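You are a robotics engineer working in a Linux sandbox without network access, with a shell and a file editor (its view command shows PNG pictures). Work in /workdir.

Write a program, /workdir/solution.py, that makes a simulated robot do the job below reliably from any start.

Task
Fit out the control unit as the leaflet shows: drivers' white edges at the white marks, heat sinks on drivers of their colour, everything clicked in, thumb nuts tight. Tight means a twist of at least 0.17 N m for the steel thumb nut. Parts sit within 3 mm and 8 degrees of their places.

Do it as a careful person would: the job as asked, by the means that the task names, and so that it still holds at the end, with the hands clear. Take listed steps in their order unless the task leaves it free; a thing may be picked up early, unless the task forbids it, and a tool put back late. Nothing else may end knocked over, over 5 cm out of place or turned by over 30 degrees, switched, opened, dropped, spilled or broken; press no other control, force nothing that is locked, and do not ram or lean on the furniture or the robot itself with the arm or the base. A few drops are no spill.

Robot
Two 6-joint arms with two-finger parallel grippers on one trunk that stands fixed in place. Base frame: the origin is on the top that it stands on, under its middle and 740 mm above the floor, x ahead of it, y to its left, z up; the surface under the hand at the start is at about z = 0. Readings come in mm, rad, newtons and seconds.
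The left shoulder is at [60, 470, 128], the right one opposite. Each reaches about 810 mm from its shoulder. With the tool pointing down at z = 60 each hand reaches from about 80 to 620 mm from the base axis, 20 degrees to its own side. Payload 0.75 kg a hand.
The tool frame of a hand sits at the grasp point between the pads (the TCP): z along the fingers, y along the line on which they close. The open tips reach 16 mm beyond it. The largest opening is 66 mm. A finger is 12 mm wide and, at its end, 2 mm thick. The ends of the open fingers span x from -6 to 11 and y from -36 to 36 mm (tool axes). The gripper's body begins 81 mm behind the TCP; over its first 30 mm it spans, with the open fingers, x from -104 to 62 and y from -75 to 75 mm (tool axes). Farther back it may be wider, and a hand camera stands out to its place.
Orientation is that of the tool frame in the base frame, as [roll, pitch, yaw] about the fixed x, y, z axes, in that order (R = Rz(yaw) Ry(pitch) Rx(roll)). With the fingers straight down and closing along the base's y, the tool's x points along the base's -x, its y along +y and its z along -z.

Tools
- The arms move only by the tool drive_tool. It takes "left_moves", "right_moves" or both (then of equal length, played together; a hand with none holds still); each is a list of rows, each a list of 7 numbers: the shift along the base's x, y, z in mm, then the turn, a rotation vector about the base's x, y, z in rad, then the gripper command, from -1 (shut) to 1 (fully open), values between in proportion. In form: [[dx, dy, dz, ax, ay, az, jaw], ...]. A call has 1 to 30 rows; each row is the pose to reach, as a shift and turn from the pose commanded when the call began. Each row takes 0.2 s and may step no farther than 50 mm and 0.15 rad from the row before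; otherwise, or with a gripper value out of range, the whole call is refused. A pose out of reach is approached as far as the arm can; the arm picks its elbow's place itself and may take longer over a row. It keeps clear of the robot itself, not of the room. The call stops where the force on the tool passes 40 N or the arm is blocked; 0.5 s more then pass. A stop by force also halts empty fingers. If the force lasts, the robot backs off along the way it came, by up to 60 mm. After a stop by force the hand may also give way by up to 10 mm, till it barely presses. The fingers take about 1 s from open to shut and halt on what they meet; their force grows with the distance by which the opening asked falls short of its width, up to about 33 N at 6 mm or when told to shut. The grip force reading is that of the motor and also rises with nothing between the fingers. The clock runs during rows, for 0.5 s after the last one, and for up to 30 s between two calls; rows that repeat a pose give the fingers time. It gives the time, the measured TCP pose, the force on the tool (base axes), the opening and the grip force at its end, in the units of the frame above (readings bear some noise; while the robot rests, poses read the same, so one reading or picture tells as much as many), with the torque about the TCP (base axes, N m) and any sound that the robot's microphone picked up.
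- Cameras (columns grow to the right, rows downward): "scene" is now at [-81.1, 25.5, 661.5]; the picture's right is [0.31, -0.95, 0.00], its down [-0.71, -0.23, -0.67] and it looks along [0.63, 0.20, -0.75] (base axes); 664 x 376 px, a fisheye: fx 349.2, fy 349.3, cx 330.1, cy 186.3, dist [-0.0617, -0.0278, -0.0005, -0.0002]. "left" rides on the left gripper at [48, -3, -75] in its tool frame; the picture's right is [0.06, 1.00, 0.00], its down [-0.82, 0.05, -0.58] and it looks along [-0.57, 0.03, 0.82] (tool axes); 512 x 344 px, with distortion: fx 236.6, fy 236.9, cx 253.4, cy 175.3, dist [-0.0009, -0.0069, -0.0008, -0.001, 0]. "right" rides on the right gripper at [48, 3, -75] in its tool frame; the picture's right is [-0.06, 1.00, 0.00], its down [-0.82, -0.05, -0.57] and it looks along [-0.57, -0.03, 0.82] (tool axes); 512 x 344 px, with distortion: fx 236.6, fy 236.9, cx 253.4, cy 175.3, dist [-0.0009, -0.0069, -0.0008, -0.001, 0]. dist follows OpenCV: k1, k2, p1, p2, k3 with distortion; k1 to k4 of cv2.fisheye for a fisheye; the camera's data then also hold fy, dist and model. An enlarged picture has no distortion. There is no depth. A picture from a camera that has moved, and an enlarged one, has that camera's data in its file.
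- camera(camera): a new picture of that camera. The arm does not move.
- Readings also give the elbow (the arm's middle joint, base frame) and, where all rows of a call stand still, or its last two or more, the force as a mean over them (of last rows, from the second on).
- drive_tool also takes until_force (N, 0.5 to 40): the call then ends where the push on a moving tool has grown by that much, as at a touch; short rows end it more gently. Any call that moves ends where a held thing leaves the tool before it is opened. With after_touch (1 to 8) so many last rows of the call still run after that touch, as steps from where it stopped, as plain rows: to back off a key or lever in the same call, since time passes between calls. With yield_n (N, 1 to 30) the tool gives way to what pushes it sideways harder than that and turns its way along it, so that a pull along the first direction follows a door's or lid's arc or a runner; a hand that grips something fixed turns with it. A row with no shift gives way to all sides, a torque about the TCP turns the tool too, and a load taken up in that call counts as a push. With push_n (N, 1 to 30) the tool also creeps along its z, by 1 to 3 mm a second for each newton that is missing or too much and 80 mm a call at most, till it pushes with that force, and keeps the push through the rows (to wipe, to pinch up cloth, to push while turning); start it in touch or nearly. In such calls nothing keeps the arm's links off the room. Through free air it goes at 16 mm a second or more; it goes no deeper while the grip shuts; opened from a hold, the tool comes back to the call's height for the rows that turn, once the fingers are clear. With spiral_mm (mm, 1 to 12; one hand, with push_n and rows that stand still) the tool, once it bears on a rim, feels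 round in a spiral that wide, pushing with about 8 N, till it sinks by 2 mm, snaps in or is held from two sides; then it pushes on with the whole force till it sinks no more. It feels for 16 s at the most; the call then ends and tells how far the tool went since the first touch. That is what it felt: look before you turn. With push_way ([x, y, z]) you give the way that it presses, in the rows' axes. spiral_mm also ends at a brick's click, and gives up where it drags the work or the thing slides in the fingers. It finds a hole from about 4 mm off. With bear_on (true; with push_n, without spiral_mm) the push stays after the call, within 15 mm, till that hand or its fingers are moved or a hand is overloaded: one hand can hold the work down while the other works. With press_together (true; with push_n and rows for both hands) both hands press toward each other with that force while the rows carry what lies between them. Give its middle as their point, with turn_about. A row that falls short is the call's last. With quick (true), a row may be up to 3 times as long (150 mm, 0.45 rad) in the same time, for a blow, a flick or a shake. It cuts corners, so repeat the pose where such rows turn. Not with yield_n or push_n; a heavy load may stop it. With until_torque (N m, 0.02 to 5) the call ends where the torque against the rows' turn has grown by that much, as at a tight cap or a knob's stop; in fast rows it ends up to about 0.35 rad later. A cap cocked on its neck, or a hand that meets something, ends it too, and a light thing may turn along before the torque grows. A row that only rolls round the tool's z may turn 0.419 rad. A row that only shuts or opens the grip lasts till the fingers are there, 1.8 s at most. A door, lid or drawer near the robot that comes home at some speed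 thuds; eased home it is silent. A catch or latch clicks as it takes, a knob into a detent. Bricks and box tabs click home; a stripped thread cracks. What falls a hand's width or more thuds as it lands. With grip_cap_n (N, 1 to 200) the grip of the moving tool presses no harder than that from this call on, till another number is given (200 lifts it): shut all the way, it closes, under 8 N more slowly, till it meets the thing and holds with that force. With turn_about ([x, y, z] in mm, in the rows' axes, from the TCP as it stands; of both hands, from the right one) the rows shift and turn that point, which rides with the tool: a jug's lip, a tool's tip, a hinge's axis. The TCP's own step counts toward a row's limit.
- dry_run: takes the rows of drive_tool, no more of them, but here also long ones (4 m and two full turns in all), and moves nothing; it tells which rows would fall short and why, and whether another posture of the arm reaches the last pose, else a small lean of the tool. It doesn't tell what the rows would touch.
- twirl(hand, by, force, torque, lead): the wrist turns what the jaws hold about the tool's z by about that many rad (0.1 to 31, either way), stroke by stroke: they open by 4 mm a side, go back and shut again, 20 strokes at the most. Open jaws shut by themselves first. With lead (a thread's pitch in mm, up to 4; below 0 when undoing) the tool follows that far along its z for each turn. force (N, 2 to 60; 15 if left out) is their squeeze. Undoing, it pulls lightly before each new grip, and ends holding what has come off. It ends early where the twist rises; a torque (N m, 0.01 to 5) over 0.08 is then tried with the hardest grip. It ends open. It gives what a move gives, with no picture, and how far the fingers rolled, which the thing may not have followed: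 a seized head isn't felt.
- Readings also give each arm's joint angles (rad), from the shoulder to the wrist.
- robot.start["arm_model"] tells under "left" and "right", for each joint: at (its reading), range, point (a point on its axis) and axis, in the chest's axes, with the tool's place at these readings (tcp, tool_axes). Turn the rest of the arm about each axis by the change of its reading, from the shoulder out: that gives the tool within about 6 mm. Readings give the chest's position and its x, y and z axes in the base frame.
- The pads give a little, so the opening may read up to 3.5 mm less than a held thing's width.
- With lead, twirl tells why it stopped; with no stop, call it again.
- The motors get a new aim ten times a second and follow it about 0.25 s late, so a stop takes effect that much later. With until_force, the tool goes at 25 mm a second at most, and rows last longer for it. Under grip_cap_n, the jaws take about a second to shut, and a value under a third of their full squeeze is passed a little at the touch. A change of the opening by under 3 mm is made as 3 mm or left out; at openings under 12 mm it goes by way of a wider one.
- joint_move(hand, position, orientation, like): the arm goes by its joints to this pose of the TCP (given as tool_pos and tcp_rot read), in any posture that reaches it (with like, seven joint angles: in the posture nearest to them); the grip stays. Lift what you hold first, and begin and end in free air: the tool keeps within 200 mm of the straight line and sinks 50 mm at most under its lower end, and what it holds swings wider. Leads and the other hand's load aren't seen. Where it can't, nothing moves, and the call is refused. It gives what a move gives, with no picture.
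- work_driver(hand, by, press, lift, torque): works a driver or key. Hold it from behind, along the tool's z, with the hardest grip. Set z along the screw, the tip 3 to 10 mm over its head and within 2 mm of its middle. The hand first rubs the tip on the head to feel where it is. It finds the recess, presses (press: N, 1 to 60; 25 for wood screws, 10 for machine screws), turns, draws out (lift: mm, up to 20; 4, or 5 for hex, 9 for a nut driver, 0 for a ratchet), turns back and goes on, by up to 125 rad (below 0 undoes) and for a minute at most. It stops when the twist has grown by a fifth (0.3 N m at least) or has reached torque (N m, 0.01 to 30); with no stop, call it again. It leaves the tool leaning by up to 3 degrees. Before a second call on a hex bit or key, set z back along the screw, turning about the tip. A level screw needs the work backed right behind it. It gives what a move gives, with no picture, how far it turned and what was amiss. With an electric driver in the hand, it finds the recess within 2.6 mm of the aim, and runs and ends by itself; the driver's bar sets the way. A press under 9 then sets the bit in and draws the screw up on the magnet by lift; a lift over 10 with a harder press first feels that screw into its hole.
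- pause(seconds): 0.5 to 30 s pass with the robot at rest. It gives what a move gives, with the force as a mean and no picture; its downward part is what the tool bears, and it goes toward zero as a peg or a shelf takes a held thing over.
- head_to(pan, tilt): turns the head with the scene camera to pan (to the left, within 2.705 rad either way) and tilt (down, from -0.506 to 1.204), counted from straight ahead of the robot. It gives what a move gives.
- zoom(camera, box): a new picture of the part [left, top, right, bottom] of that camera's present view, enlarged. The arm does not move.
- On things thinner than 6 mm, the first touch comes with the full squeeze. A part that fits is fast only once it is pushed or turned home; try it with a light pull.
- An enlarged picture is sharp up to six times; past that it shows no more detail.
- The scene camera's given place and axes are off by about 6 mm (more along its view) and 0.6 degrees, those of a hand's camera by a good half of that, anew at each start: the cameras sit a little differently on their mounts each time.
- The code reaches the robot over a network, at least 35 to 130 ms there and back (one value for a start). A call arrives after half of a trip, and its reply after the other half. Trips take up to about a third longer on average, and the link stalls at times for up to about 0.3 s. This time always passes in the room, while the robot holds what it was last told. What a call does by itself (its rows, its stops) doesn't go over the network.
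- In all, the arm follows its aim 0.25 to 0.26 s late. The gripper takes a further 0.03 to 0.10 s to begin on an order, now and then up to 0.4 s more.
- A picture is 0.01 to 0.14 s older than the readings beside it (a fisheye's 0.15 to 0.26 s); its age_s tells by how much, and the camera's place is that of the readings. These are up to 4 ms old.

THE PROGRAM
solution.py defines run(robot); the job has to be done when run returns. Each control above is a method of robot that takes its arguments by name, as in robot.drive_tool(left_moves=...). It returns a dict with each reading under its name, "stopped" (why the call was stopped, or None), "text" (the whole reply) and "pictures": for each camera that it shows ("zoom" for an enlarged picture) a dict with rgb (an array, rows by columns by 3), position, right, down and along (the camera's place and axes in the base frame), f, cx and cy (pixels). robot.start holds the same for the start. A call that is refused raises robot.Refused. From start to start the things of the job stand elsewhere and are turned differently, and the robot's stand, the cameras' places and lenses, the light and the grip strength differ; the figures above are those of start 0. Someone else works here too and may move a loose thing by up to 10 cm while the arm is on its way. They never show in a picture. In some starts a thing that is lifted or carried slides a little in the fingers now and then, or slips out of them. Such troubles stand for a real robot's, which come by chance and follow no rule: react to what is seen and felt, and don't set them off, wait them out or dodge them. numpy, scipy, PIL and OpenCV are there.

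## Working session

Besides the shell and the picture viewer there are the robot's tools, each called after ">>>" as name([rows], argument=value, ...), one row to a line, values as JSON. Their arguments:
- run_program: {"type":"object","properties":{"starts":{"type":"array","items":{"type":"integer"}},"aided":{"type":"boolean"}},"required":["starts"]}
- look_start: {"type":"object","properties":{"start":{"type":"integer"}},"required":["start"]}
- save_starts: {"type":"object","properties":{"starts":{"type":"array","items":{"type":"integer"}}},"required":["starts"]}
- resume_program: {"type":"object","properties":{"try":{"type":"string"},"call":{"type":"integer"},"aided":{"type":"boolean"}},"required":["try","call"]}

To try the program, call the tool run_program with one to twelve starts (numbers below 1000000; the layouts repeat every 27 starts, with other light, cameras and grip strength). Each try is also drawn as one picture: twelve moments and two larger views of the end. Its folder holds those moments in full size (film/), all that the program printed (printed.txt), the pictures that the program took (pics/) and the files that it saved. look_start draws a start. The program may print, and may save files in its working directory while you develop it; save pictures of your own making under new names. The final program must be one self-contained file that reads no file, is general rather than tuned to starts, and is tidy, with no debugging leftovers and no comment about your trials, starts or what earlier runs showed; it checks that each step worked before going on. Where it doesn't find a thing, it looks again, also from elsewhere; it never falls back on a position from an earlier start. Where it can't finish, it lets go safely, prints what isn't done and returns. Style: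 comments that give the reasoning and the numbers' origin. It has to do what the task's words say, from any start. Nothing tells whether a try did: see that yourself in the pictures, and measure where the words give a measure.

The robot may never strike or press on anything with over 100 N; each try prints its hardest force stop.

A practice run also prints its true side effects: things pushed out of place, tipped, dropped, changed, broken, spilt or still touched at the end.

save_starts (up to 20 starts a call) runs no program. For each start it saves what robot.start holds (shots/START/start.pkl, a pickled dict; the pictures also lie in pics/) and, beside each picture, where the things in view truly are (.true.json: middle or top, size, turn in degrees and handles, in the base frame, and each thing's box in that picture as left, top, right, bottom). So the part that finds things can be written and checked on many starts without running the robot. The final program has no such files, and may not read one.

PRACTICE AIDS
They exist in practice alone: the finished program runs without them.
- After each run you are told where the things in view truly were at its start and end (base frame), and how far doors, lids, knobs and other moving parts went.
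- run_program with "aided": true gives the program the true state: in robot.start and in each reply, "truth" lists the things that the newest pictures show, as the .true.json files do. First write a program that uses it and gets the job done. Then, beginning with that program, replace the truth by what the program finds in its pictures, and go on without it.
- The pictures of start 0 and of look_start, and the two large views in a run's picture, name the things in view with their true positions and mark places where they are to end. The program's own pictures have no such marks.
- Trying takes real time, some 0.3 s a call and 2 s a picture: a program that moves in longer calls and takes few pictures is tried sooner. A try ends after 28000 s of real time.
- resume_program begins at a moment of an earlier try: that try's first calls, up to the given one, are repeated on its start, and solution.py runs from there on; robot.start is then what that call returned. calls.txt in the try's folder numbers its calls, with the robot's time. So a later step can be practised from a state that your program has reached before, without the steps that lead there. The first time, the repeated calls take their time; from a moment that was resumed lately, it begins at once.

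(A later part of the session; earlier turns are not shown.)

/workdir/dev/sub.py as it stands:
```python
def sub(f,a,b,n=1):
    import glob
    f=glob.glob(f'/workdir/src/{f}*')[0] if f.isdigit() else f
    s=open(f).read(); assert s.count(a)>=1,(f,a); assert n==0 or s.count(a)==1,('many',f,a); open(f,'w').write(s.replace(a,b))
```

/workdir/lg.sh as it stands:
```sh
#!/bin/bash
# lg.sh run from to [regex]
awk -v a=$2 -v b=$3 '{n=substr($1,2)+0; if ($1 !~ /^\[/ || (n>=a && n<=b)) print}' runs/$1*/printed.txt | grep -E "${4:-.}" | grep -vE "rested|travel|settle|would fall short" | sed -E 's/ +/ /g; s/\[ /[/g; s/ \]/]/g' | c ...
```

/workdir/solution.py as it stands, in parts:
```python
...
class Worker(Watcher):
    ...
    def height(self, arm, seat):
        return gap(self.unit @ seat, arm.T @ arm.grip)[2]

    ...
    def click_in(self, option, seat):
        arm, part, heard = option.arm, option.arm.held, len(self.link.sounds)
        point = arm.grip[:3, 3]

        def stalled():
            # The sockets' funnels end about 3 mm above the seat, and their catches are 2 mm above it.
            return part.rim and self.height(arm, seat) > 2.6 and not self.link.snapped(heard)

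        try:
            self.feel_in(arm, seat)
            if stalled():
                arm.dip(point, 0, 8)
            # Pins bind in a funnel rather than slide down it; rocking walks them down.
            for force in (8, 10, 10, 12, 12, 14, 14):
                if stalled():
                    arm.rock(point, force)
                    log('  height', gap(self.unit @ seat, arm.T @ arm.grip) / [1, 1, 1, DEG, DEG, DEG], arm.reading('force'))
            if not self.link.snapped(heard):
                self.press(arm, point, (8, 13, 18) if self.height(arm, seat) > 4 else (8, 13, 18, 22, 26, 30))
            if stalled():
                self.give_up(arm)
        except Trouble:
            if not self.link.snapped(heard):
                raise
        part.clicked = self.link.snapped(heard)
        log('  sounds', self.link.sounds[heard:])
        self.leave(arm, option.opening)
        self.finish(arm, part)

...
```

```bash
cd /workdir; for a in "056_start2 655 700" "056_start7 905 945" "056_start8 116 150" "056_start8 698 740"; do W=130 ./lg.sh $a '^\[' | grep -vE 'trim|unit|before|held ' | head -32; echo; done
```

```text
[657] at part [0.29 0.38 0.49 0.14 -0.69 0.2] [0.4, -1.1, 4.8]
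[658] shut 17.0 28.4 [0.61 0.82 0.95 0.06 -0.62 0.31]
[661] miss [-6.83 1.58 0. 2.22 4.29 -0.22] 41.34
[663] miss [0.59 -0.26 -0. 0.13 -0.04 0.2] 8.75
[664] height [0.2 -0.47 3.85 0.05 0.04 0.36] [-3.2, 2.5, 1.9]
[664] height [0.2 -0.47 3.85 0.05 0.04 0.36] [-3.2, 2.5, 1.9]
[666] press 8 [-0.2, -0.9, 13.3] [381.39 166.81 53.09]
[667] press 13 [-0.6, -3.4, 14.7] [381.24 166.83 52.93]
[668] press 18 [0.9, -5.3, 18.5] [381.3 167.05 52.57]
[669] press 22 [4.2, -7.5, 22.2] [381.18 167.63 51.83]
[670] press 26 [6.5, -10.0, 29.1] [381.27 168.02 51.19]
[671] STOPPED drive_tool stopped in row 3 (left hand): the force on the tool passed its limit at 40 N (the readings are from after
[671] sounds []
[675] seated blue driver 0.77 370 [-0.32 -0.11 2.19 1.19 0.21 -0.24]
[683] press 8 [5.8, -4.7, 17.3] [382.42 169.43 59.18]
[684] HEARD snap
[684] press 14 [6.8, -4.4, 21.6] [382.37 169.27 58.01]
[689] seated blue driver 0.75 385 [-0.1 0.06 0.89 -2.64 0.03 -0.35]
[690] TRUE blue motor driver [28.23 23.2 51.97] yaw 0 tilt 0
[690] CHECKPOINT blue driver

[905] height [0.05 0.14 4.42 -0.19 0.51 -0.4] [-1.5, 0.7, 10.7]
[907] height [-0.18 0.83 3.71 -0.19 0.51 -0.91] [-0.3, -0.9, 12.4]
[908] height [-0.19 2.1 3. -0.08 0.38 -1.2] [0.4, -0.9, 16.4]
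[909] height [0.33 3.11 1.87 0.07 0.05 -1.52] [-2.4, 2.5, 12.8]
[910] press 8 [-2.9, 2.9, 13.5] [321.22 102.72 67.4]
[911] press 13 [1.8, -1.0, 19.7] [321.22 102.72 67.3]
[912] press 18 [0.9, -1.7, 20.8] [321.24 102.7 67.41]
[913] press 22 [4.0, -5.3, 29.5] [320.55 102.69 66.61]
[914] press 26 [6.3, -8.0, 34.4] [320.57 102.67 66.32]
[914] sounds []
[918] seated white relay 0.49 545 [0.01 -0.72 3.03 8.57 -0.6 -1.42]
[928] press 8 [0.0, -2.0, 11.2] [334.26 99.93 78.89]
[929] press 14 [2.8, -6.2, 20.1] [334.26 100.04 78.89]
[930] press 20 [5.0, -7.1, 26.3] [334.3 100.03 78.9]
[931] press 26 [6.2, -3.4, 26.9] [337.96 104.5 75.6]
[932] STOPPED drive_tool stopped in row 3 (left hand): the force on the tool passed its limit at 40 N (the readings are from after
[932] HEARD snap
[937] seated white relay 0.67 451 [-0.01 -0.14 1.81 5.83 -0.67 0.14]
[938] TRUE relay [-1.73 -30.46 61.11] yaw 1 tilt 1
[938] CHECKPOINT white relay

[118] miss [-1.21 -3.59 0. -3.76 4.19 -0.5] 40.66
[120] miss [0.49 0.08 -0. 0.05 0.02 -0.18] 6.73
[121] height [-0.08 -0.67 4.08 0.1 0.25 -0.19] [-3.7, 4.4, 1.6]
[122] height [-0.25 -0.35 1.56 -0.21 0.59 -0.07] [-2.0, 3.1, 3.3]
[123] press 8 [-1.2, 0.8, 11.5] [292.62 190.21 50.68]
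[124] press 13 [2.7, -3.4, 21.6] [292.74 190.32 50.49]
[125] press 18 [1.9, -2.5, 24.4] [292.72 190.39 50.52]
[126] press 22 [4.5, -7.9, 28.6] [292.71 190.4 50.42]
[127] press 26 [3.2, -6.6, 32.3] [292.79 190.35 50.45]
[128] STOPPED drive_tool stopped in row 3 (left hand): the force on the tool passed its limit at 40 N (the readings are from after
[128] sounds []
[132] seated red driver 0.74 402 [-0.17 -0.73 2.4 0.23 0.04 -0.01]
[140] press 8 [1.4, -0.4, 10.5] [294.35 189.61 59.13]
[141] press 14 [0.0, -0.4, 15.9] [294.36 189.61 59.04]
[142] HEARD snap
[142] press 20 [4.4, -5.9, 26.6] [294.59 189.56 57.95]
[147] seated red driver 0.72 396 [-0.03 -0.31 0.88 1.1 0.28 0.07]
[148] TRUE red motor driver [-67.75 19.4 52.31] yaw 0 tilt 0
[148] CHECKPOINT red driver

[698] shut 16.6 32.1 [-0.53 0.51 0.7 -0.29 -0.42 0.]
[702] miss [-6.91 -2.09 -0.01 -1.18 4.26 0.57] 35.17
[704] miss [0.69 -0.32 0. -0.05 -0.19 -0.05] 6.49
[705] height [0.54 -0.48 5.91 0.01 -0.39 -0.05] [-3.7, 3.1, 9.7]
[706] height [0.55 -0.38 5.92 0.05 -0.38 -0.09] [-2.2, 4.4, 9.4]
[707] height [-1.02 -3.06 1.25 -1.94 -1.01 1.24] [6.4, -2.9, 11.2]
[708] press 8 [7.1, -4.2, 14.7] [287.43 83.2 54.58]
[709] press 13 [13.5, -4.7, 17.3] [287.38 83.29 54.25]
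[710] press 18 [16.7, -8.9, 23.6] [287. 83.33 53.48]
[711] STOPPED drive_tool stopped in row 3 (left hand): the force on the tool passed its limit at 45 N (the readings are from after
[711] sounds []
[715] seated purple driver 0.92 379 [-0.25 -0.02 2.92 -1.19 -1.64 -0.23]
[722] press 8 [-1.8, 1.1, 11.1] [287.14 81.65 59.16]
[723] press 14 [0.4, -2.3, 18.2] [287.24 81.75 59.06]
[724] HEARD snap
[724] press 20 [0.7, -5.5, 25.8] [286.85 81.53 58.27]
[729] seated purple driver 0.8 419 [0.02 -0.42 1.21 0.86 0.66 0.12]
[730] TRUE purple motor driver [40.16 20.75 52.23] yaw 1 tilt 0
[730] CHECKPOINT purple driver
[730] PLAN red sink 3 left 1 0.0 0.27 left 0.0 0.08
[735] see red sink 12 0.91 0.24 [337.95 446.31 6.3] moved [0.88 0.68 1.4] tilt 0.77
[738] see red sink 1 0.9 0.21 [337.96 446.36 6.46] moved [0.01 0.05 0.16] tilt 0.99
```

```bash
cd /workdir; python - <<'E'
exec(open('dev/sub.py').read())
sub('70','(8, 13, 18) if self.height(arm, seat) > 4 else (8, 13, 18, 22, 26, 30))','(8, 13, 18) if self.height(arm, seat) > 4 else (8, 13, 18, 22, 26))')
E
cat dev/x_all.py build.sh; ./build.sh dev/x_all.py; python -m pyflakes solution.py 2>/dev/null | head; python -c "import solution"; rm -rf /tmp/src_058; cp -r src /tmp/src_058
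```

```text
LIMIT[0]=450
def body(room):
    report=[]
    for k,part in enumerate(room.parts):
        if part.fitted or (part.kind=='sink' and not room.parts[k-4].fitted) or (k>14 and not room.parts[14].fitted): continue
        c=CALLS[0]; n=len(TROUBLES)
        try: room.install(part)
        except (Trouble,SystemError) as e:
            log('FAILED',part.name,e); LAST[0]=CALLS[0]; room.clear_hands()
        room.link.do('pause',seconds=.5); checkpoint(room,part.name); report.append(f"{k}:{CALLS[0]-c}{'!'*(len(TROUBLES)-n)}{'' if part.fitted else ' FAILED'}")
    room.clear_hands(); room.link.robot.camera(camera='scene'); print('\n'*3+' '*1500); print('REPORT',' '.join(report))
def run(robot): harness(robot,Job,body)
#!/bin/bash
# build.sh experiment.py [state.pkl]: src + harness + experiment -> solution.py
cd /workdir; cat src/[0-9]*.py dev/harness.py > solution.py
if [ -n "$2" ]; then echo "STATE='$(base64 -w0 $2)'" >> solution.py; else echo "STATE=None" >> solution.py; fi
cat $1 >> solution.py; python3 -m py_compile solution.py && wc -l solution.py
2445 solution.py
```

>>> run_program(starts=[10,11,12,13,14,15,16,17,18,19,28,35], aided=true)

```text
start 10: the program ran to its end; ended at 2247 s after 1372 calls; force stops 0; side effects: none; picture: runs/058_start10/film.png
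truly, at the start (base frame, mm): control unit middle [312.0, 113.0, 47.0], turned -90.0 degrees; fan bridge middle [437.0, 356.0, 7.0], turned 93.0 degrees; red motor driver middle [126.0, 279.0, 7.0], turned -51.0 degrees; green motor driver middle [273.0, 493.0, 10.0], turned 108.0 degrees; blue motor driver middle [218.0, 275.0, 7.0], turned 72.0 degrees; purple motor driver middle [232.0, 448.0, 8.0], turned 27.0 degrees; red heat sink middle [378.0, 371.0, 7.0], turned -151.0 degrees; blue heat sink middle [365.0, 498.0, 7.0], turned -106.0 degrees; red blade fuse middle [376.0, -153.0, 3.0], turned 24.0 degrees; blue blade fuse middle [452.0, -41.0, 3.0], turned 103.0 degrees; yellow blade fuse middle [240.0, -233.0, 6.0], turned 29.0 degrees; relay middle [166.0, 14.0, 7.0], turned -33.0 degrees; green terminal block middle [242.0, -36.0, 6.0], turned -122.0 degrees; orange terminal block middle [317.0, -35.0, 6.0], turned -83.0 degrees; steel thumb nut middle [322.0, -162.0, 7.0], turned 16.0 degrees; steel thumb nut middle [469.0, -248.0, 7.0], turned -38.0 degrees
truly, at the end (base frame, mm): control unit middle [310.0, 115.0, 47.0], turned -92.0 degrees; fan bridge middle [332.0, 114.0, 82.0], turned 88.0 degrees; red heat sink middle [336.0, 168.0, 65.0], turned 88.0 degrees; blue heat sink middle [333.0, 96.0, 65.0], turned 88.0 degrees; yellow blade fuse middle [281.0, 140.0, 55.0], turned -92.0 degrees; relay middle [279.0, 112.0, 61.0], turned -93.0 degrees; green terminal block middle [279.0, 80.0, 57.0], turned 88.0 degrees; orange terminal block middle [278.0, 51.0, 57.0], turned -92.0 degrees; steel thumb nut middle [335.0, 209.0, 91.0], turned 115.0 degrees; steel thumb nut middle [329.0, 19.0, 91.0], turned 91.0 degrees; square fan middle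 [332.0, 114.0, 93.0], turned 178.0 degrees; driver rack middle [260.0, 405.0, 6.0], turned -85.0 degrees; fuse rack middle [235.0, -197.0, 7.0], turned -77.0 degrees
45.67 110.31  91.17]
[1360]     press 13 [-0.3, -1.7, 14.9] [345.52 110.31  91.03]
[1361]     press 18 [1.1, -4.2, 19.0] [345.39 110.3   90.9 ]
[1362] HEARD snap
[1362]     press 22 [2.8, -6.1, 20.4] [345.88 110.29  89.66]
[1362]   sounds ['snap']
[1365]       rested [ 1.   -0.23  9.21  5.15 -7.26  0.75] 5 [ 0.68  0.77 -5.02 -0.22  3.58  1.89]
[1366]   unit 0.58 517 [-0.3  -0.06 -0.14  0.01 -0.01  0.09] z -0.6
[1366]   seated black fan 0.68 934 [ 0.56  0.24  0.46  0.55 -0.65 -0.05]
[1367] TRUE fan bridge [-1.84  8.18 82.6 ] yaw -180 tilt 0
[1367] TRUE square fan [-1.83  8.19 93.6 ] yaw -90 tilt 0
[1367] CHECKPOINT black fan
[1369]       rested [-0.18  0.75  1.6   1.26  1.61 -0.02] 6 [ 0.87  0.54 -1.07  1.54  0.54  1.75]
[1370]       rested [-2.16  0.9  -3.76 -0.09  5.78  1.87] 2 [0. 0. 0. 0. 0. 0.]
[1370]   travel left 1 18 30



                                                                                                                                                                                                                                                                                                                                                                                                                                                                                                                                                                                                                                                                                                                                                                                                                                                                                                                                                                                                                                                                                                                                                                                                                                                                                                                                                                                                                                               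                                                                                                             
REPORT 0:114 1:31 2:32 3:166 4:29 5:31 6:33 7:32 8:59 9:65 10:75 11:170! 12:56 13:58 14:38 15:162! 16:98 17:38
[1372] END real 2036.85 cpu 112.02 sim 2246.4

start 11: the program ran to its end; ended at 2260 s after 1368 calls; force stops 0; side effects: none; picture: runs/058_start11/film.png
truly, at the start (base frame, mm): control unit middle [321.0, 12.0, 47.0], turned -3.0 degrees; fan bridge middle [389.0, 268.0, 7.0], turned 97.0 degrees; red motor driver middle [269.0, 238.0, 7.0], turned -149.0 degrees; green motor driver middle [188.0, 415.0, 7.0], turned -166.0 degrees; blue motor driver middle [402.0, 129.0, 7.0], turned 44.0 degrees; purple motor driver middle [142.0, 286.0, 12.0], turned -62.0 degrees; red heat sink middle [320.0, 324.0, 7.0], turned -74.0 degrees; green heat sink middle [460.0, 112.0, 7.0], turned 68.0 degrees; blue heat sink middle [453.0, 310.0, 7.0], turned -167.0 degrees; purple heat sink middle [494.0, 149.0, 7.0], turned -47.0 degrees; red blade fuse middle [400.0, -131.0, 3.0], turned 104.0 degrees; blue blade fuse middle [475.0, -372.0, 3.0], turned 66.0 degrees; yellow blade fuse middle [353.0, -220.0, 3.0], turned -82.0 degrees; relay middle [339.0, -110.0, 7.0], turned 150.0 degrees; green terminal block middle [171.0, -228.0, 6.0], turned 39.0 degrees; orange terminal block middle [333.0, -166.0, 6.0], turned -125.0 degrees
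truly, at the end (base frame, mm): control unit middle [318.0, 13.0, 47.0], turned -4.0 degrees; fan bridge middle [319.0, 34.0, 82.0], turned 176.0 degrees; red motor driver middle [266.0, 39.0, 52.0], turned -5.0 degrees; green motor driver middle [302.0, 36.0, 52.0], turned -4.0 degrees; blue motor driver middle [338.0, 33.0, 52.0], turned -4.0 degrees; red heat sink middle [266.0, 40.0, 65.0], turned -4.0 degrees; green heat sink middle [302.0, 38.0, 65.0], turned -5.0 degrees; blue heat sink middle [338.0, 35.0, 65.0], turned 176.0 degrees; purple heat sink middle [374.0, 32.0, 65.0], turned -5.0 degrees; red blade fuse middle [246.0, -12.0, 55.0], turned 176.0 degrees; blue blade fuse middle [269.0, -13.0, 56.0], turned 176.0 degrees; yellow blade fuse middle [292.0, -15.0, 55.0], turned 174.0 degrees; relay middle [320.0, -18.0, 61.0], turned 175.0 degrees; green terminal block middle [352.0, -20.0, 57.0], turned 175.0 degrees; orange terminal block middle [381.0, -22.0, 57.0], turned 175.0 degrees; steel thumb nut middle [225.0, 42.0, 91.0], turned -41.0 degrees
.74 -0.63  1.31  1.13  0.06  0.21] [-2.2, -3.8, 3.6]
[1355]   height [ 0.74 -0.63  1.31  1.13  0.06  0.21] [-2.2, -3.8, 3.6]
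[1356]     press 8 [-3.8, -6.3, 7.2] [312.66  28.99  92.69]
[1357] HEARD snap
[1357]     press 13 [6.1, 9.3, 18.5] [313.04  29.04  91.45]
[1357]   sounds ['snap']
[1360]       rested [ -0.04  28.78 -55.75   0.19  31.11   1.73] 12 [-0.5  -5.69  9.85  1.38 -2.57  1.65]
[1361]   unit 0.64 483 [-0.13  0.15  0.07 -0.    0.07  0.1 ] z -0.12
[1361]   seated black fan 0.72 934 [-0.37 -0.74  0.66  0.49 -0.13  0.32]
[1362] TRUE fan bridge [ 5.15 26.32 82.11] yaw 180 tilt 0
[1362] CHECKPOINT black fan
[1363]       rested [ 0.    0.33 -0.25 -0.   -0.07  0.  ] 2 [0. 0. 0. 0. 0. 0.]
[1365]       rested [-0.01 -1.83  7.98  2.09 -1.42  2.31] 13 [ -0.47  16.59 -35.66   1.34  21.58   2.15]
[1365]   travel right 1 23 30



                                                                                                                                                                                                                                                                                                                                                                                                                                                                                                                                                                                                                                                                                                                                                                                                                                                                                                                                                                                                                                                                                                                                                                                                                                                                                                                                                                                                                                                                                                                                                            
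REPORT 0:26 1:72 2:54! 3:106 4:33 5:30 6:27 7:33 8:61 9:66 10:59 11:69 12:58 13:53 14:39 15:154! 16:302!!!! 17:39
[1368] END real 2027.31 cpu 132.89 sim 2260.0

start 12: the program ran to its end; ended at 3415 s after 2011 calls; force stops 3, the hardest at 45 N; side effects: none; picture: runs/058_start12/film.png
truly, at the start (base frame, mm): control unit middle [297.0, 146.0, 47.0], turned 176.0 degrees; fan bridge middle [435.0, 469.0, 7.0], turned 100.0 degrees; red motor driver middle [246.0, 379.0, 7.0], turned 91.0 degrees; green motor driver middle [195.0, 485.0, 7.0], turned -146.0 degrees; blue motor driver middle [90.0, 200.0, 7.0], turned -63.0 degrees; purple motor driver middle [260.0, 447.0, 10.0], turned -41.0 degrees; red heat sink middle [385.0, 268.0, 7.0], turned -112.0 degrees; green heat sink middle [341.0, 258.0, 7.0], turned -112.0 degrees; purple heat sink middle [368.0, 371.0, 7.0], turned -117.0 degrees; red blade fuse middle [477.0, -78.0, 3.0], turned -147.0 degrees; blue blade fuse middle [318.0, -344.0, 3.0], turned -76.0 degrees; yellow blade fuse middle [471.0, 31.0, 3.0], turned 13.0 degrees; relay middle [187.0, 34.0, 7.0], turned -76.0 degrees; green terminal block middle [452.0, 115.0, 6.0], turned 171.0 degrees; orange terminal block middle [289.0, -114.0, 8.0], turned 158.0 degrees; steel thumb nut middle [400.0, -51.0, 7.0], turned -88.0 degrees
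truly, at the end (base frame, mm): control unit middle [313.0, 147.0, 47.0], turned 163.0 degrees; fan bridge middle [307.0, 127.0, 82.0], turned 163.0 degrees; red motor driver middle [358.0, 110.0, 52.0], turned 163.0 degrees; purple motor driver middle [255.0, 142.0, 52.0], turned 164.0 degrees; red heat sink middle [358.0, 109.0, 65.0], turned -17.0 degrees; green heat sink middle [323.0, 119.0, 65.0], turned -16.0 degrees; blue heat sink middle [289.0, 130.0, 65.0], turned 164.0 degrees; purple heat sink middle [255.0, 140.0, 65.0], turned 163.0 degrees; red blade fuse middle [389.0, 155.0, 56.0], turned -17.0 degrees; blue blade fuse middle [367.0, 162.0, 55.0], turned -16.0 degrees; yellow blade fuse middle [345.0, 169.0, 55.0], turned -17.0 degrees; relay middle [318.0, 177.0, 61.0], turned -17.0 degrees; green terminal block middle [287.0, 186.0, 57.0], turned -16.0 degrees; orange terminal block middle [260.0, 195.0, 57.0], turned -17.0 degrees; steel thumb nut middle [398.0, 99.0, 91.0], turned 11.0 degrees; steel thumb nut middle [216.0, 154.0, 91.0], turned 96.0 degrees
6.6, 3.4]
[1997]   height [-0.01 -0.57  1.67 -0.04 -0.04 -0.14] [1.2, 4.0, 13.8]
[1998]     press 8 [4.7, 13.0, 15.9] [309.39 119.54  88.98]
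[1999]     press 13 [1.0, 3.8, 12.9] [309.55 119.35  88.91]
[2000] HEARD snap
[2000]     press 18 [8.7, 22.7, 21.3] [309.31 118.7   88.43]
[2000]   sounds ['snap']
[2003]       rested [ 0.08 -1.01  3.23 -0.43 -2.46 -5.25] 45 [ -3.5  -17.04  25.62  -1.36  -5.07  -2.04]
[2004]   unit 0.77 381 [-0.02  0.41  0.43 -0.07 -0.13 -0.01] z -0.28
[2004]   seated black fan 0.69 856 [ 0.34 -0.67  0.13 -0.82  0.14 -0.1 ]
[2005] TRUE fan bridge [ 4.65 13.27 82.27] yaw 0 tilt 0
[2005] CHECKPOINT black fan
[2006]       rested [0. 0. 0. 0. 0. 0.] 2 [0. 0. 0. 0. 0. 0.]
[2008]       rested [ 3.14  0.2   4.18 -4.31 -4.66  1.1 ] 46 [ -3.39 -17.06  26.31  -1.5   -5.91  -4.2 ]
[2008]   travel right 1 27 30



                                                                                                                                                                                                                                                                                                                                                                                                                                                                                                                                                                                                                                                                                                                                                                                                                                                                                                                                                                                                                                                                                                                                                                                                                                                                                                                                                                                                                                                                                                                                                            
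REPORT 0:110 1:107 2:27 3:80 4:29 5:37 6:86 7:29 8:61 9:450!!!! 10:96 11:321!! 12:79 13:65 14:37 15:133 16:130 17:47
[2011] END real 3070.99 cpu 181.68 sim 3414.9

start 13: the program ran to its end; ended at 2154 s after 1308 calls; force stops 0; side effects: none; picture: runs/058_start13/film.png
truly, at the start (base frame, mm): control unit middle [253.0, 44.0, 47.0], turned -172.0 degrees; fan bridge middle [358.0, 380.0, 7.0], turned 85.0 degrees; red motor driver middle [88.0, 120.0, 7.0], turned -155.0 degrees; green motor driver middle [92.0, 344.0, 7.0], turned -63.0 degrees; blue motor driver middle [329.0, 175.0, 7.0], turned -24.0 degrees; purple motor driver middle [43.0, 280.0, 7.0], turned 121.0 degrees; red heat sink middle [229.0, 308.0, 7.0], turned -99.0 degrees; green heat sink middle [274.0, 149.0, 7.0], turned -50.0 degrees; blue heat sink middle [366.0, 215.0, 7.0], turned -131.0 degrees; purple heat sink middle [313.0, 226.0, 7.0], turned -108.0 degrees; red blade fuse middle [86.0, 42.0, 3.0], turned 23.0 degrees; blue blade fuse middle [445.0, -238.0, 3.0], turned 102.0 degrees; relay middle [175.0, -92.0, 7.0], turned 155.0 degrees; green terminal block middle [118.0, -255.0, 6.0], turned -133.0 degrees; orange terminal block middle [386.0, -158.0, 6.0], turned -148.0 degrees; steel thumb nut middle [405.0, -285.0, 7.0], turned 171.0 degrees
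truly, at the end (base frame, mm): control unit middle [259.0, 48.0, 47.0], turned -170.0 degrees; fan bridge middle [262.0, 26.0, 82.0], turned -170.0 degrees; red motor driver middle [316.0, 35.0, 52.0], turned -170.0 degrees; green motor driver middle [280.0, 29.0, 52.0], turned -169.0 degrees; blue motor driver middle [245.0, 23.0, 52.0], turned -170.0 degrees; purple motor driver middle [209.0, 17.0, 52.0], turned -170.0 degrees; red heat sink middle [316.0, 34.0, 65.0], turned 10.0 degrees; green heat sink middle [281.0, 28.0, 65.0], turned 9.0 degrees; blue heat sink middle [245.0, 22.0, 65.0], turned 10.0 degrees; purple heat sink middle [210.0, 15.0, 65.0], turned 9.0 degrees; blue blade fuse middle [300.0, 86.0, 55.0], turned 9.0 degrees; yellow blade fuse middle [277.0, 82.0, 55.0], turned 9.0 degrees; relay middle [250.0, 76.0, 61.0], turned 9.0 degrees; green terminal block middle [218.0, 71.0, 57.0], turned 10.0 degrees; orange terminal block middle [190.0, 66.0, 57.0], turned 10.0 degrees; steel thumb nut middle [169.0, 10.0, 91.0], turned -93.0 degrees
   height [ 0.45  0.52  1.59 -0.15 -0.33 -0.07] [-2.9, -7.2, 3.2]
[1295]   height [ 0.45  0.52  1.59 -0.15 -0.33 -0.07] [-2.9, -7.2, 3.2]
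[1296]     press 8 [3.6, 8.5, 19.7] [270.77  22.32  91.23]
[1297] HEARD snap
[1297]     press 13 [2.7, 5.2, 20.3] [270.66  21.76  90.13]
[1297]   sounds ['snap']
[1300]       rested [ -0.06   5.17 -13.87  -0.     9.64   1.06] 4 [ 0.19 -0.04  0.03  0.94  0.21  0.21]
[1301]   unit 0.7 499 [ 0.25 -0.16  0.05 -0.08  0.01  0.02] z -0.39
[1301]   seated black fan 0.66 934 [ 0.6   0.01  0.71 -0.46  0.1  -0.1 ]
[1302] TRUE fan bridge [ 8.17 16.51 82.37] yaw 0 tilt 0
[1302] CHECKPOINT black fan
[1303]       rested [-0.93  1.52 -8.82  0.    5.28 -0.94] 2 [0. 0. 0. 0. 0. 0.]
[1305]       rested [  0.12   8.96 -17.23  -0.05  11.28   1.9 ] 5 [ 0.12  1.52 -5.13  0.7   3.64  0.48]
[1305]   travel right 1 23 30



                                                                                                                                                                                                                                                                                                                                                                                                                                                                                                                                                                                                                                                                                                                                                                                                                                                                                                                                                                                                                                                                                                                                                                                                                                                                                                                                                                                                                                                                                                                                                            
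REPORT 0:34 1:76 2:50 3:130 4:33 5:33 6:37 7:36 8:91 9:63 10:62 11:80 12:59 13:64 14:39 15:204 16:109 17:24
[1308] END real 1945.27 cpu 112.2 sim 2153.7

start 14: the program ran to its end; ended at 2156 s after 1285 calls; force stops 1, the hardest at 40 N; side effects: none; picture: runs/058_start14/film.png
truly, at the start (base frame, mm): control unit middle [319.0, -50.0, 47.0], turned -90.0 degrees; fan bridge middle [114.0, 142.0, 7.0], turned 75.0 degrees; red motor driver middle [199.0, 56.0, 7.0], turned 149.0 degrees; green motor driver middle [266.0, 354.0, 7.0], turned -141.0 degrees; blue motor driver middle [411.0, 108.0, 7.0], turned -122.0 degrees; purple motor driver middle [264.0, 235.0, 12.0], turned -88.0 degrees; red heat sink middle [338.0, 196.0, 7.0], turned -72.0 degrees; green heat sink middle [472.0, 86.0, 7.0], turned 21.0 degrees; blue heat sink middle [427.0, 290.0, 7.0], turned 78.0 degrees; purple heat sink middle [385.0, 163.0, 7.0], turned -75.0 degrees; red blade fuse middle [222.0, -97.0, 3.0], turned -4.0 degrees; blue blade fuse middle [167.0, -95.0, 3.0], turned 79.0 degrees; yellow blade fuse middle [428.0, 38.0, 3.0], turned -121.0 degrees; relay middle [479.0, -453.0, 7.0], turned -78.0 degrees; green terminal block middle [199.0, -475.0, 6.0], turned 94.0 degrees; orange terminal block middle [171.0, -175.0, 6.0], turned 96.0 degrees
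truly, at the end (base frame, mm): control unit middle [321.0, -42.0, 47.0], turned -89.0 degrees; fan bridge middle [344.0, -41.0, 82.0], turned -89.0 degrees; green motor driver middle [343.0, -24.0, 52.0], turned -89.0 degrees; blue motor driver middle [344.0, -60.0, 52.0], turned -89.0 degrees; purple motor driver middle [344.0, -96.0, 52.0], turned -89.0 degrees; red heat sink middle [344.0, 12.0, 65.0], turned -89.0 degrees; green heat sink middle [344.0, -24.0, 65.0], turned 91.0 degrees; blue heat sink middle [345.0, -60.0, 65.0], turned 91.0 degrees; purple heat sink middle [346.0, -96.0, 65.0], turned -90.0 degrees; red blade fuse middle [290.0, 27.0, 55.0], turned -89.0 degrees; blue blade fuse middle [290.0, 4.0, 55.0], turned 92.0 degrees; yellow blade fuse middle [290.0, -19.0, 55.0], turned -88.0 degrees; relay middle [292.0, -47.0, 61.0], turned 92.0 degrees; green terminal block middle [292.0, -79.0, 57.0], turned 91.0 degrees; orange terminal block middle [292.0, -108.0, 57.0], turned 91.0 degrees; steel thumb nut middle [345.0, -137.0, 91.0], turned -70.0 degrees
 1.6]
[1271]   height [ 0.34 -0.37  1.24  0.04 -0.13  0.27] [4.8, 6.5, 12.2]
[1272]     press 8 [0.2, -3.2, 13.5] [344.34 -46.01  91.51]
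[1273]     press 13 [-1.8, -8.5, 15.4] [344.23 -45.89  91.33]
[1274] HEARD snap
[1274]     press 18 [-1.4, -6.5, 21.5] [344.33 -46.06  90.24]
[1274]   sounds ['snap']
[1277]       rested [ 0.16 -0.52 -1.42  2.6   1.67  2.58] 4 [ 0.03 -0.22  0.1  -0.63 -0.01  0.71]
[1278]   unit 0.48 453 [-0.01  0.14  0.16  0.05  0.05  0.11] z 0.13
[1278]   seated black fan 0.73 878 [-0.64  0.37  0.29  0.17  0.03  0.03]
[1279] TRUE fan bridge [-4.27 21.95 81.89] yaw 0 tilt 0
[1279] CHECKPOINT black fan
[1280]       rested [ 0.02 -1.92  1.1  -0.01  1.83 -0.05] 2 [0. 0. 0. 0. 0. 0.]
[1282]       rested [  0.04  13.97 -25.96  -0.29   8.76  -2.76] 5 [ 0.07 -0.32 -0.35  0.31  0.49  1.31]
[1282]   travel right 1 21 30



                                                                                                                                                                                                                                                                                                                                                                                                                                                                                                                                                                                                                                                                                                                                                                                                                                                                                                                                                                                                                                                                                                                                                                                                                                                                                                                                                                                                                                                                                                                                                            
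REPORT 0:31 1:28 2:52 3:36 4:33 5:58! 6:30 7:42 8:67 9:64 10:84 11:89 12:161 13:61 14:46 15:158 16:113 17:46
[1285] END real 1923.09 cpu 115.68 sim 2155.7

start 15: the program ran to its end; ended at 2394 s after 1512 calls; force stops 0; side effects: none; picture: runs/058_start15/film.png
truly, at the start (base frame, mm): control unit middle [326.0, 161.0, 47.0], turned -118.0 degrees; fan bridge middle [449.0, 435.0, 7.0], turned -14.0 degrees; red motor driver middle [89.0, 270.0, 7.0], turned 44.0 degrees; green motor driver middle [169.0, 552.0, 7.0], turned 39.0 degrees; blue motor driver middle [-6.0, 236.0, 7.0], turned 89.0 degrees; purple motor driver middle [243.0, 451.0, 9.0], turned 128.0 degrees; red heat sink middle [339.0, 313.0, 7.0], turned -118.0 degrees; green heat sink middle [283.0, 318.0, 7.0], turned 22.0 degrees; blue heat sink middle [313.0, 485.0, 7.0], turned -111.0 degrees; purple heat sink middle [284.0, 372.0, 7.0], turned 55.0 degrees; relay middle [149.0, 170.0, 7.0], turned 133.0 degrees; green terminal block middle [226.0, -305.0, 6.0], turned -81.0 degrees; orange terminal block middle [407.0, -135.0, 6.0], turned -129.0 degrees; steel thumb nut middle [330.0, -116.0, 7.0], turned -10.0 degrees; steel thumb nut middle [430.0, -219.0, 7.0], turned 1.0 degrees; square fan middle [407.0, -25.0, 8.0], turned 105.0 degrees
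truly, at the end (base frame, mm): control unit middle [299.0, 179.0, 47.0], turned -113.0 degrees; fan bridge middle [319.0, 169.0, 82.0], turned -113.0 degrees; red motor driver middle [340.0, 220.0, 52.0], turned -113.0 degrees; green motor driver middle [326.0, 187.0, 52.0], turned -113.0 degrees; blue motor driver middle [312.0, 154.0, 52.0], turned -113.0 degrees; purple motor driver middle [298.0, 120.0, 52.0], turned -113.0 degrees; red heat sink middle [341.0, 219.0, 65.0], turned 68.0 degrees; green heat sink middle [327.0, 186.0, 65.0], turned -113.0 degrees; blue heat sink middle [313.0, 153.0, 65.0], turned 67.0 degrees; purple heat sink middle [299.0, 120.0, 65.0], turned -113.0 degrees; relay middle [269.0, 187.0, 61.0], turned 66.0 degrees; green terminal block middle [257.0, 157.0, 57.0], turned 67.0 degrees; orange terminal block middle [246.0, 130.0, 57.0], turned 67.0 degrees; steel thumb nut middle [356.0, 258.0, 91.0], turned -58.0 degrees; steel thumb nut middle [282.0, 83.0, 91.0], turned -92.0 degrees; square fan middle [319.0, 169.0, 93.0], turned 157.0 degrees
03  0.22] [-3.1, 3.4, 1.8]
[1500]     press 8 [3.2, -1.9, 12.8] [319.83 169.16  87.66]
[1501]     press 13 [4.4, -2.1, 17.0] [319.82 169.12  87.55]
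[1502] HEARD snap
[1502]     press 18 [7.8, -4.3, 23.0] [319.82 168.73  86.52]
[1502]   sounds ['snap']
[1505]       rested [ 0.99 -4.99 -1.72  1.79  3.38  7.18] 5 [ 0.82 -0.79  0.31 -0.08  1.71  2.84]
[1506]   unit 0.87 323 [-0.2  -0.24 -0.13 -0.31 -0.03  0.  ] z -0.35
[1506]   seated black fan 0.76 934 [0.78 0.29 0.49 1.35 0.07 0.24]
[1507] TRUE fan bridge [ 0.86 22.58 82.48] yaw 0 tilt 0
[1507] TRUE square fan [ 0.85 22.53 93.48] yaw -90 tilt 0
[1507] CHECKPOINT black fan
[1509]       rested [ 0.22 -1.25 -3.04  0.21  2.36  0.53] 6 [ 0.97 -2.23 -0.31  0.51  2.45  5.61]
[1510]       rested [ 0.    0.04 -0.36  0.    0.33  0.01] 23 [0. 0. 0. 0. 0. 0.]
[1510]   travel left 1 16 30



                                                                                                                                                                                                                                                                                                                                                                                                                                                                                                                                                                                                                                                                                                                                                                                                                                                                                                                                                                                                                                                                                                                                                                                                                                                                                                                                                                                                                                                                                                                                                            
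REPORT 0:133 1:96! 2:27 3:117 4:29 5:28 6:38 7:33 8:59 9:65 10:187!! 11:105 12:56 13:64 14:38 15:189 16:128 17:35
[1512] END real 2157.12 cpu 138.08 sim 2393.8

start 16: the program ran to its end; ended at 2307 s after 1507 calls; force stops 1, the hardest at 40 N; side effects: none; picture: runs/058_start16/film.png
truly, at the start (base frame, mm): control unit middle [267.0, -8.0, 47.0], turned 144.0 degrees; fan bridge middle [596.0, 227.0, 7.0], turned 0.0 degrees; red motor driver middle [233.0, 251.0, 12.0], turned -60.0 degrees; green motor driver middle [172.0, 361.0, 8.0], turned 148.0 degrees; blue motor driver middle [196.0, 148.0, 7.0], turned 91.0 degrees; purple motor driver middle [209.0, 293.0, 12.0], turned -60.0 degrees; red heat sink middle [425.0, 326.0, 7.0], turned 34.0 degrees; green heat sink middle [333.0, 166.0, 7.0], turned 42.0 degrees; blue heat sink middle [409.0, 260.0, 7.0], turned -110.0 degrees; purple heat sink middle [445.0, 237.0, 7.0], turned -52.0 degrees; red blade fuse middle [405.0, -191.0, 3.0], turned 176.0 degrees; blue blade fuse middle [336.0, -389.0, 3.0], turned -61.0 degrees; yellow blade fuse middle [395.0, -230.0, 3.0], turned -37.0 degrees; relay middle [174.0, -334.0, 7.0], turned 122.0 degrees; green terminal block middle [206.0, -252.0, 6.0], turned -144.0 degrees; orange terminal block middle [178.0, -199.0, 6.0], turned 27.0 degrees
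truly, at the end (base frame, mm): control unit middle [282.0, 0.0, 47.0], turned 144.0 degrees; fan bridge middle [269.0, -18.0, 82.0], turned 144.0 degrees; red motor driver middle [313.0, -49.0, 52.0], turned 144.0 degrees; green motor driver middle [284.0, -28.0, 53.0], turned 143.0 degrees; blue motor driver middle [254.0, -7.0, 52.0], turned 144.0 degrees; purple motor driver middle [225.0, 14.0, 52.0], turned 144.0 degrees; red heat sink middle [312.0, -50.0, 65.0], turned 144.0 degrees; green heat sink middle [283.0, -29.0, 66.0], turned 144.0 degrees; blue heat sink middle [253.0, -8.0, 65.0], turned -36.0 degrees; purple heat sink middle [224.0, 13.0, 65.0], turned -36.0 degrees; red blade fuse middle [356.0, -16.0, 56.0], turned -36.0 degrees; blue blade fuse middle [338.0, -3.0, 55.0], turned -38.0 degrees; yellow blade fuse middle [319.0, 10.0, 55.0], turned -36.0 degrees; relay middle [296.0, 27.0, 60.0], turned -36.0 degrees; green terminal block middle [270.0, 46.0, 57.0], turned -34.0 degrees; orange terminal block middle [246.0, 63.0, 57.0], turned -36.0 degrees
 2.4]
[1493]   height [ 0.25 -0.04  1.66 -0.04 -0.14  0.24] [-4.2, -7.2, 2.4]
[1494]     press 8 [-2.9, -6.4, 11.7] [273.78 -23.6   91.04]
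[1495]     press 13 [-0.6, -1.3, 18.2] [273.58 -23.6   90.94]
[1496] HEARD snap
[1496]     press 18 [-3.6, -7.2, 17.1] [273.77 -23.83  90.14]
[1496]   sounds ['snap']
[1499]       rested [-0.37  1.92 -9.27 -4.13  9.31  1.07] 4 [ 0.25  0.49 -2.51  0.1   2.06  2.41]
[1500]   unit 0.78 463 [-0.13 -0.37  0.07  0.01 -0.09  0.04] z -0.48
[1500]   seated black fan 0.65 934 [-0.13 -0.07  0.38 -1.01  0.76 -0.09]
[1501] TRUE fan bridge [ 7.61 21.47 82.45] yaw 0 tilt 0
[1501] CHECKPOINT black fan
[1502]       rested [15.21 -0.94 -6.97  0.04  5.93 15.2 ] 7 [0. 0. 0. 0. 0. 0.]
[1504]       rested [-0.07  2.51 -6.5   0.03  5.   -0.35] 5 [ 0.08  0.94 -4.66 -1.16  4.78  2.13]
[1504]   travel right 1 22 30



                                                                                                                                                                                                                                                                                                                                                                                                                                                                                                                                                                                                                                                                                                                                                                                                                                                                                                                                                                                                                                                                                                                                                                                                                                                                                                                                                                                                                                                                                                                                                            
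REPORT 0:38 1:361!! 2:33 3:37 4:38 5:34 6:31 7:28 8:63 9:71 10:66 11:184 12:67 13:61 14:49! 15:110 16:121 17:29
[1507] END real 2087.45 cpu 113.02 sim 2307.3

start 17: the program ran to its end; ended at 2202 s after 1383 calls; force stops 0; side effects: none; picture: runs/058_start17/film.png
truly, at the start (base frame, mm): control unit middle [297.0, -13.0, 47.0], turned -86.0 degrees; fan bridge middle [458.0, 218.0, 7.0], turned -90.0 degrees; red motor driver middle [185.0, 277.0, 7.0], turned -29.0 degrees; green motor driver middle [296.0, 444.0, 7.0], turned -121.0 degrees; blue motor driver middle [277.0, 163.0, 8.0], turned -38.0 degrees; purple motor driver middle [272.0, 315.0, 10.0], turned -96.0 degrees; red heat sink middle [189.0, 350.0, 7.0], turned 157.0 degrees; green heat sink middle [334.0, 179.0, 7.0], turned 5.0 degrees; blue heat sink middle [368.0, 376.0, 7.0], turned 71.0 degrees; purple heat sink middle [329.0, 243.0, 7.0], turned -62.0 degrees; red blade fuse middle [423.0, 51.0, 3.0], turned -63.0 degrees; blue blade fuse middle [332.0, 126.0, 3.0], turned 143.0 degrees; yellow blade fuse middle [193.0, -361.0, 3.0], turned 68.0 degrees; relay middle [453.0, -80.0, 7.0], turned 165.0 degrees; green terminal block middle [126.0, -331.0, 6.0], turned -31.0 degrees; orange terminal block middle [348.0, -427.0, 6.0], turned 147.0 degrees
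truly, at the end (base frame, mm): control unit middle [296.0, -5.0, 47.0], turned -90.0 degrees; fan bridge middle [319.0, -6.0, 82.0], turned -90.0 degrees; blue motor driver middle [318.0, -23.0, 52.0], turned -90.0 degrees; purple motor driver middle [318.0, -59.0, 52.0], turned -90.0 degrees; green heat sink middle [320.0, 13.0, 65.0], turned -90.0 degrees; blue heat sink middle [320.0, -23.0, 65.0], turned 90.0 degrees; purple heat sink middle [320.0, -59.0, 65.0], turned -91.0 degrees; red blade fuse middle [266.0, 64.0, 55.0], turned 89.0 degrees; blue blade fuse middle [266.0, 41.0, 55.0], turned 90.0 degrees; yellow blade fuse middle [266.0, 18.0, 55.0], turned -88.0 degrees; relay middle [266.0, -10.0, 61.0], turned -90.0 degrees; green terminal block middle [266.0, -42.0, 57.0], turned 90.0 degrees; orange terminal block middle [267.0, -71.0, 57.0], turned 91.0 degrees; steel thumb nut middle [318.0, 90.0, 91.0], turned 145.0 degrees; steel thumb nut middle [319.0, -100.0, 91.0], turned 116.0 degrees; square fan middle [319.0, -6.0, 93.0], turned 0.0 degrees

[1369]   height [-0.44 -0.55  1.26 -0.04  0.5  -0.15] [0.6, 2.8, 10.9]
[1370]     press 8 [-3.2, -5.2, 10.1] [308.29  -5.15  91.22]
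[1371]     press 13 [-3.1, -5.2, 12.3] [308.28  -5.26  91.13]
[1372] HEARD snap
[1372]     press 18 [-0.9, -1.4, 19.1] [308.59  -5.47  90.23]
[1372]   sounds ['snap']
[1375]       rested [-0.02 -0.95  4.4  -0.03 -0.38 -3.95] 7 [ 0.68 -0.99 -1.22  0.63  0.23  2.79]
[1376]   unit 0.49 495 [-0.05  0.11 -0.12  0.06  0.01 -0.06] z -0.07
[1376]   seated black fan 0.72 934 [ 0.68  0.5   0.37 -0.78  0.52  0.22]
[1377] TRUE fan bridge [ 2.64 33.13 82.1 ] yaw 0 tilt 0
[1377] CHECKPOINT black fan
[1378]       rested [ 0.42  0.55 -2.8   0.    0.24  0.41] 2 [0. 0. 0. 0. 0. 0.]
[1380]       rested [ -0.05   9.65 -16.63   0.     9.     0.05] 8 [ 0.57 -1.18  0.47  0.53  0.07  1.03]
[1380]   travel right 1 22 30



                                                                                                                                                                                                                                                                                                                                                                                                                                                                                                                                                                                                                                                                                                                                                                                                                                                                                                                                                                                                                                                                                                                                                                                                                                                                                                                                                                                                                                                                                                                                                            
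REPORT 0:32 1:32 2:57 3:33 4:110 5:31 6:33 7:27 8:117! 9:66 10:88 11:108 12:192 13:59 14:39! 15:134 16:99 17:40
[1383] END real 1990.43 cpu 107.29 sim 2202.2

start 18: the program ran to its end; ended at 2072 s after 1298 calls; force stops 1, the hardest at 41 N; side effects: none; picture: runs/058_start18/film.png
truly, at the start (base frame, mm): control unit middle [290.0, 161.0, 47.0], turned -2.0 degrees; fan bridge middle [491.0, 484.0, 7.0], turned 66.0 degrees; red motor driver middle [245.0, 410.0, 8.0], turned -49.0 degrees; green motor driver middle [204.0, 557.0, 7.0], turned 113.0 degrees; blue motor driver middle [150.0, 261.0, 7.0], turned 54.0 degrees; purple motor driver middle [120.0, 348.0, 7.0], turned -127.0 degrees; red heat sink middle [338.0, 411.0, 7.0], turned -111.0 degrees; green heat sink middle [352.0, 284.0, 7.0], turned -117.0 degrees; blue heat sink middle [385.0, 410.0, 7.0], turned -166.0 degrees; purple heat sink middle [380.0, 354.0, 7.0], turned 174.0 degrees; red blade fuse middle [79.0, -100.0, 3.0], turned -147.0 degrees; blue blade fuse middle [442.0, -80.0, 3.0], turned 168.0 degrees; yellow blade fuse middle [146.0, 96.0, 3.0], turned -50.0 degrees; relay middle [405.0, 43.0, 7.0], turned 137.0 degrees; green terminal block middle [282.0, -147.0, 6.0], turned -25.0 degrees; orange terminal block middle [289.0, 35.0, 6.0], turned -142.0 degrees
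truly, at the end (base frame, mm): control unit middle [292.0, 161.0, 47.0], turned -3.0 degrees; fan bridge middle [293.0, 182.0, 82.0], turned -3.0 degrees; red motor driver middle [239.0, 186.0, 52.0], turned -3.0 degrees; green motor driver middle [275.0, 184.0, 52.0], turned -3.0 degrees; blue motor driver middle [311.0, 182.0, 52.0], turned -3.0 degrees; purple motor driver middle [347.0, 180.0, 52.0], turned -2.0 degrees; red heat sink middle [239.0, 188.0, 65.0], turned 177.0 degrees; green heat sink middle [275.0, 186.0, 65.0], turned -2.0 degrees; blue heat sink middle [311.0, 183.0, 65.0], turned 176.0 degrees; purple heat sink middle [347.0, 181.0, 65.0], turned 177.0 degrees; blue blade fuse middle [243.0, 134.0, 55.0], turned 177.0 degrees; yellow blade fuse middle [266.0, 133.0, 55.0], turned 176.0 degrees; relay middle [294.0, 131.0, 60.0], turned 177.0 degrees; green terminal block middle [326.0, 129.0, 57.0], turned 177.0 degrees; orange terminal block middle [355.0, 127.0, 57.0], turned 177.0 degrees; steel thumb nut middle [198.0, 189.0, 91.0], turned 146.0 degrees
]   height [-0.44 -0.48  2.35 -0.45 -0.14  0.1 ] [-2.5, 3.2, 2.8]
[1286]     press 8 [0.0, -1.0, 9.8] [311.18 177.15  92.04]
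[1287]     press 13 [-0.2, 0.7, 16.7] [311.08 177.15  91.74]
[1288] HEARD snap
[1288]     press 18 [2.1, -1.9, 21.3] [311.26 176.94  90.55]
[1288]   sounds ['snap']
[1291]       rested [ 2.98 -0.63  4.01 -3.34 -2.32  8.82] 4 [-0.2  -0.64 -1.54 -0.27  2.15  0.11]
[1292]   unit 0.64 498 [ 0.03 -0.07  0.3  -0.05  0.03  0.04] z -0.02
[1292]   seated black fan 0.63 934 [-0.29 -0.49  0.74 -0.66  0.09 -0.03]
[1293] TRUE fan bridge [-18.98  25.33  81.98] yaw 1 tilt 0
[1293] CHECKPOINT black fan
[1295]       rested [ 2.42  5.9  -7.47 -0.65  2.44 -3.09] 5 [ 0.74 -0.67  0.04 -1.2   0.92  4.44]
[1296]       rested [ -0.02  -0.3  -10.74   0.01   8.03   2.01] 2 [0. 0. 0. 0. 0. 0.]
[1296]   travel left 1 15 30



                                                                                                                                                                                                                                                                                                                                                                                                                                                                                                                                                                                                                                                                                                                                                                                                                                                                                                                                                                                                                                                                                                                                                                                                                                                                                                                                                                                                                                                                                                                                                            
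REPORT 0:31 1:107 2:29 3:124 4:34 5:131! 6:25 7:28 8:76 9:62 10:60 11:109!!!!!!!!! 12:58 13:57 14:30 15:99 16:124 17:28
[1298] END real 1871.62 cpu 109.83 sim 2071.5

start 19: the program ran to its end; ended at 2718 s after 1560 calls; force stops 8, the hardest at 51 N; side effects: none; picture: runs/058_start19/film.png
truly, at the start (base frame, mm): control unit middle [353.0, -72.0, 47.0], turned 30.0 degrees; fan bridge middle [514.0, 235.0, 7.0], turned 43.0 degrees; red motor driver middle [267.0, 111.0, 11.0], turned -172.0 degrees; green motor driver middle [107.0, 225.0, 7.0], turned -138.0 degrees; blue motor driver middle [173.0, -32.0, 7.0], turned -163.0 degrees; purple motor driver middle [113.0, 133.0, 7.0], turned -178.0 degrees; red heat sink middle [214.0, 161.0, 7.0], turned -115.0 degrees; green heat sink middle [404.0, 66.0, 7.0], turned -53.0 degrees; blue heat sink middle [257.0, 315.0, 7.0], turned -1.0 degrees; purple heat sink middle [336.0, 69.0, 7.0], turned -47.0 degrees; yellow blade fuse middle [414.0, -486.0, 3.0], turned 20.0 degrees; relay middle [151.0, -188.0, 7.0], turned 94.0 degrees; green terminal block middle [347.0, -529.0, 6.0], turned -75.0 degrees; orange terminal block middle [346.0, -412.0, 6.0], turned 139.0 degrees; steel thumb nut middle [395.0, -355.0, 7.0], turned 166.0 degrees; steel thumb nut middle [403.0, -416.0, 7.0], turned -66.0 degrees
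truly, at the end (base frame, mm): control unit middle [341.0, -68.0, 47.0], turned 20.0 degrees; fan bridge middle [333.0, -47.0, 82.0], turned -160.0 degrees; red motor driver middle [283.0, -65.0, 52.0], turned 19.0 degrees; blue motor driver middle [351.0, -41.0, 52.0], turned 20.0 degrees; red heat sink middle [282.0, -64.0, 65.0], turned -160.0 degrees; green heat sink middle [316.0, -52.0, 65.0], turned 20.0 degrees; blue heat sink middle [350.0, -39.0, 65.0], turned 20.0 degrees; purple heat sink middle [384.0, -27.0, 65.0], turned 20.0 degrees; yellow blade fuse middle [329.0, -103.0, 56.0], turned -160.0 degrees; relay middle [355.0, -94.0, 61.0], turned -160.0 degrees; green terminal block middle [385.0, -83.0, 57.0], turned -161.0 degrees; orange terminal block middle [413.0, -74.0, 57.0], turned -161.0 degrees; steel thumb nut middle [244.0, -79.0, 91.0], turned -54.0 degrees; steel thumb nut middle [423.0, -14.0, 91.0], turned 11.0 degrees; square fan middle [333.0, -47.0, 93.0], turned 110.0 degrees; fuse rack middle [269.0, -370.0, 7.0], turned -90.0 degrees
.1]
[1546]   height [ 0.17 -0.08  1.41  0.08 -0.13  0.25] [-1.2, -2.3, 5.1]
[1547]     press 8 [1.7, 3.7, 14.9] [333.96 -44.21  91.13]
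[1548]     press 13 [0.8, 2.2, 18.3] [333.98 -44.18  91.02]
[1549] HEARD snap
[1549]     press 18 [-1.0, -1.7, 18.7] [333.51 -44.28  90.11]
[1549]   sounds ['snap']
[1552]       rested [-0.39  4.51 -7.64 -0.01  5.09 -0.21] 7 [-0.34 -1.03 -6.67  1.79  9.08  0.48]
[1553]   unit 0.83 526 [-0.11  0.34  0.03  0.02 -0.05  0.11] z -0.16
[1553]   seated black fan 0.73 906 [-0.19  0.11  0.68  0.64 -1.45  0.37]
[1554] TRUE fan bridge [-2.42 19.35 82.12] yaw -180 tilt 0
[1554] CHECKPOINT black fan
[1555]       rested [-1.31 -0.73  1.17  7.03 -0.45 -1.3 ] 19 [0. 0. 0. 0. 0. 0.]
[1557]       rested [-0.41  3.54 -7.62  0.01  5.1  -0.27] 8 [-0.43  0.67 -8.34  1.53  9.53  0.34]
[1557]   travel right 1 21 30



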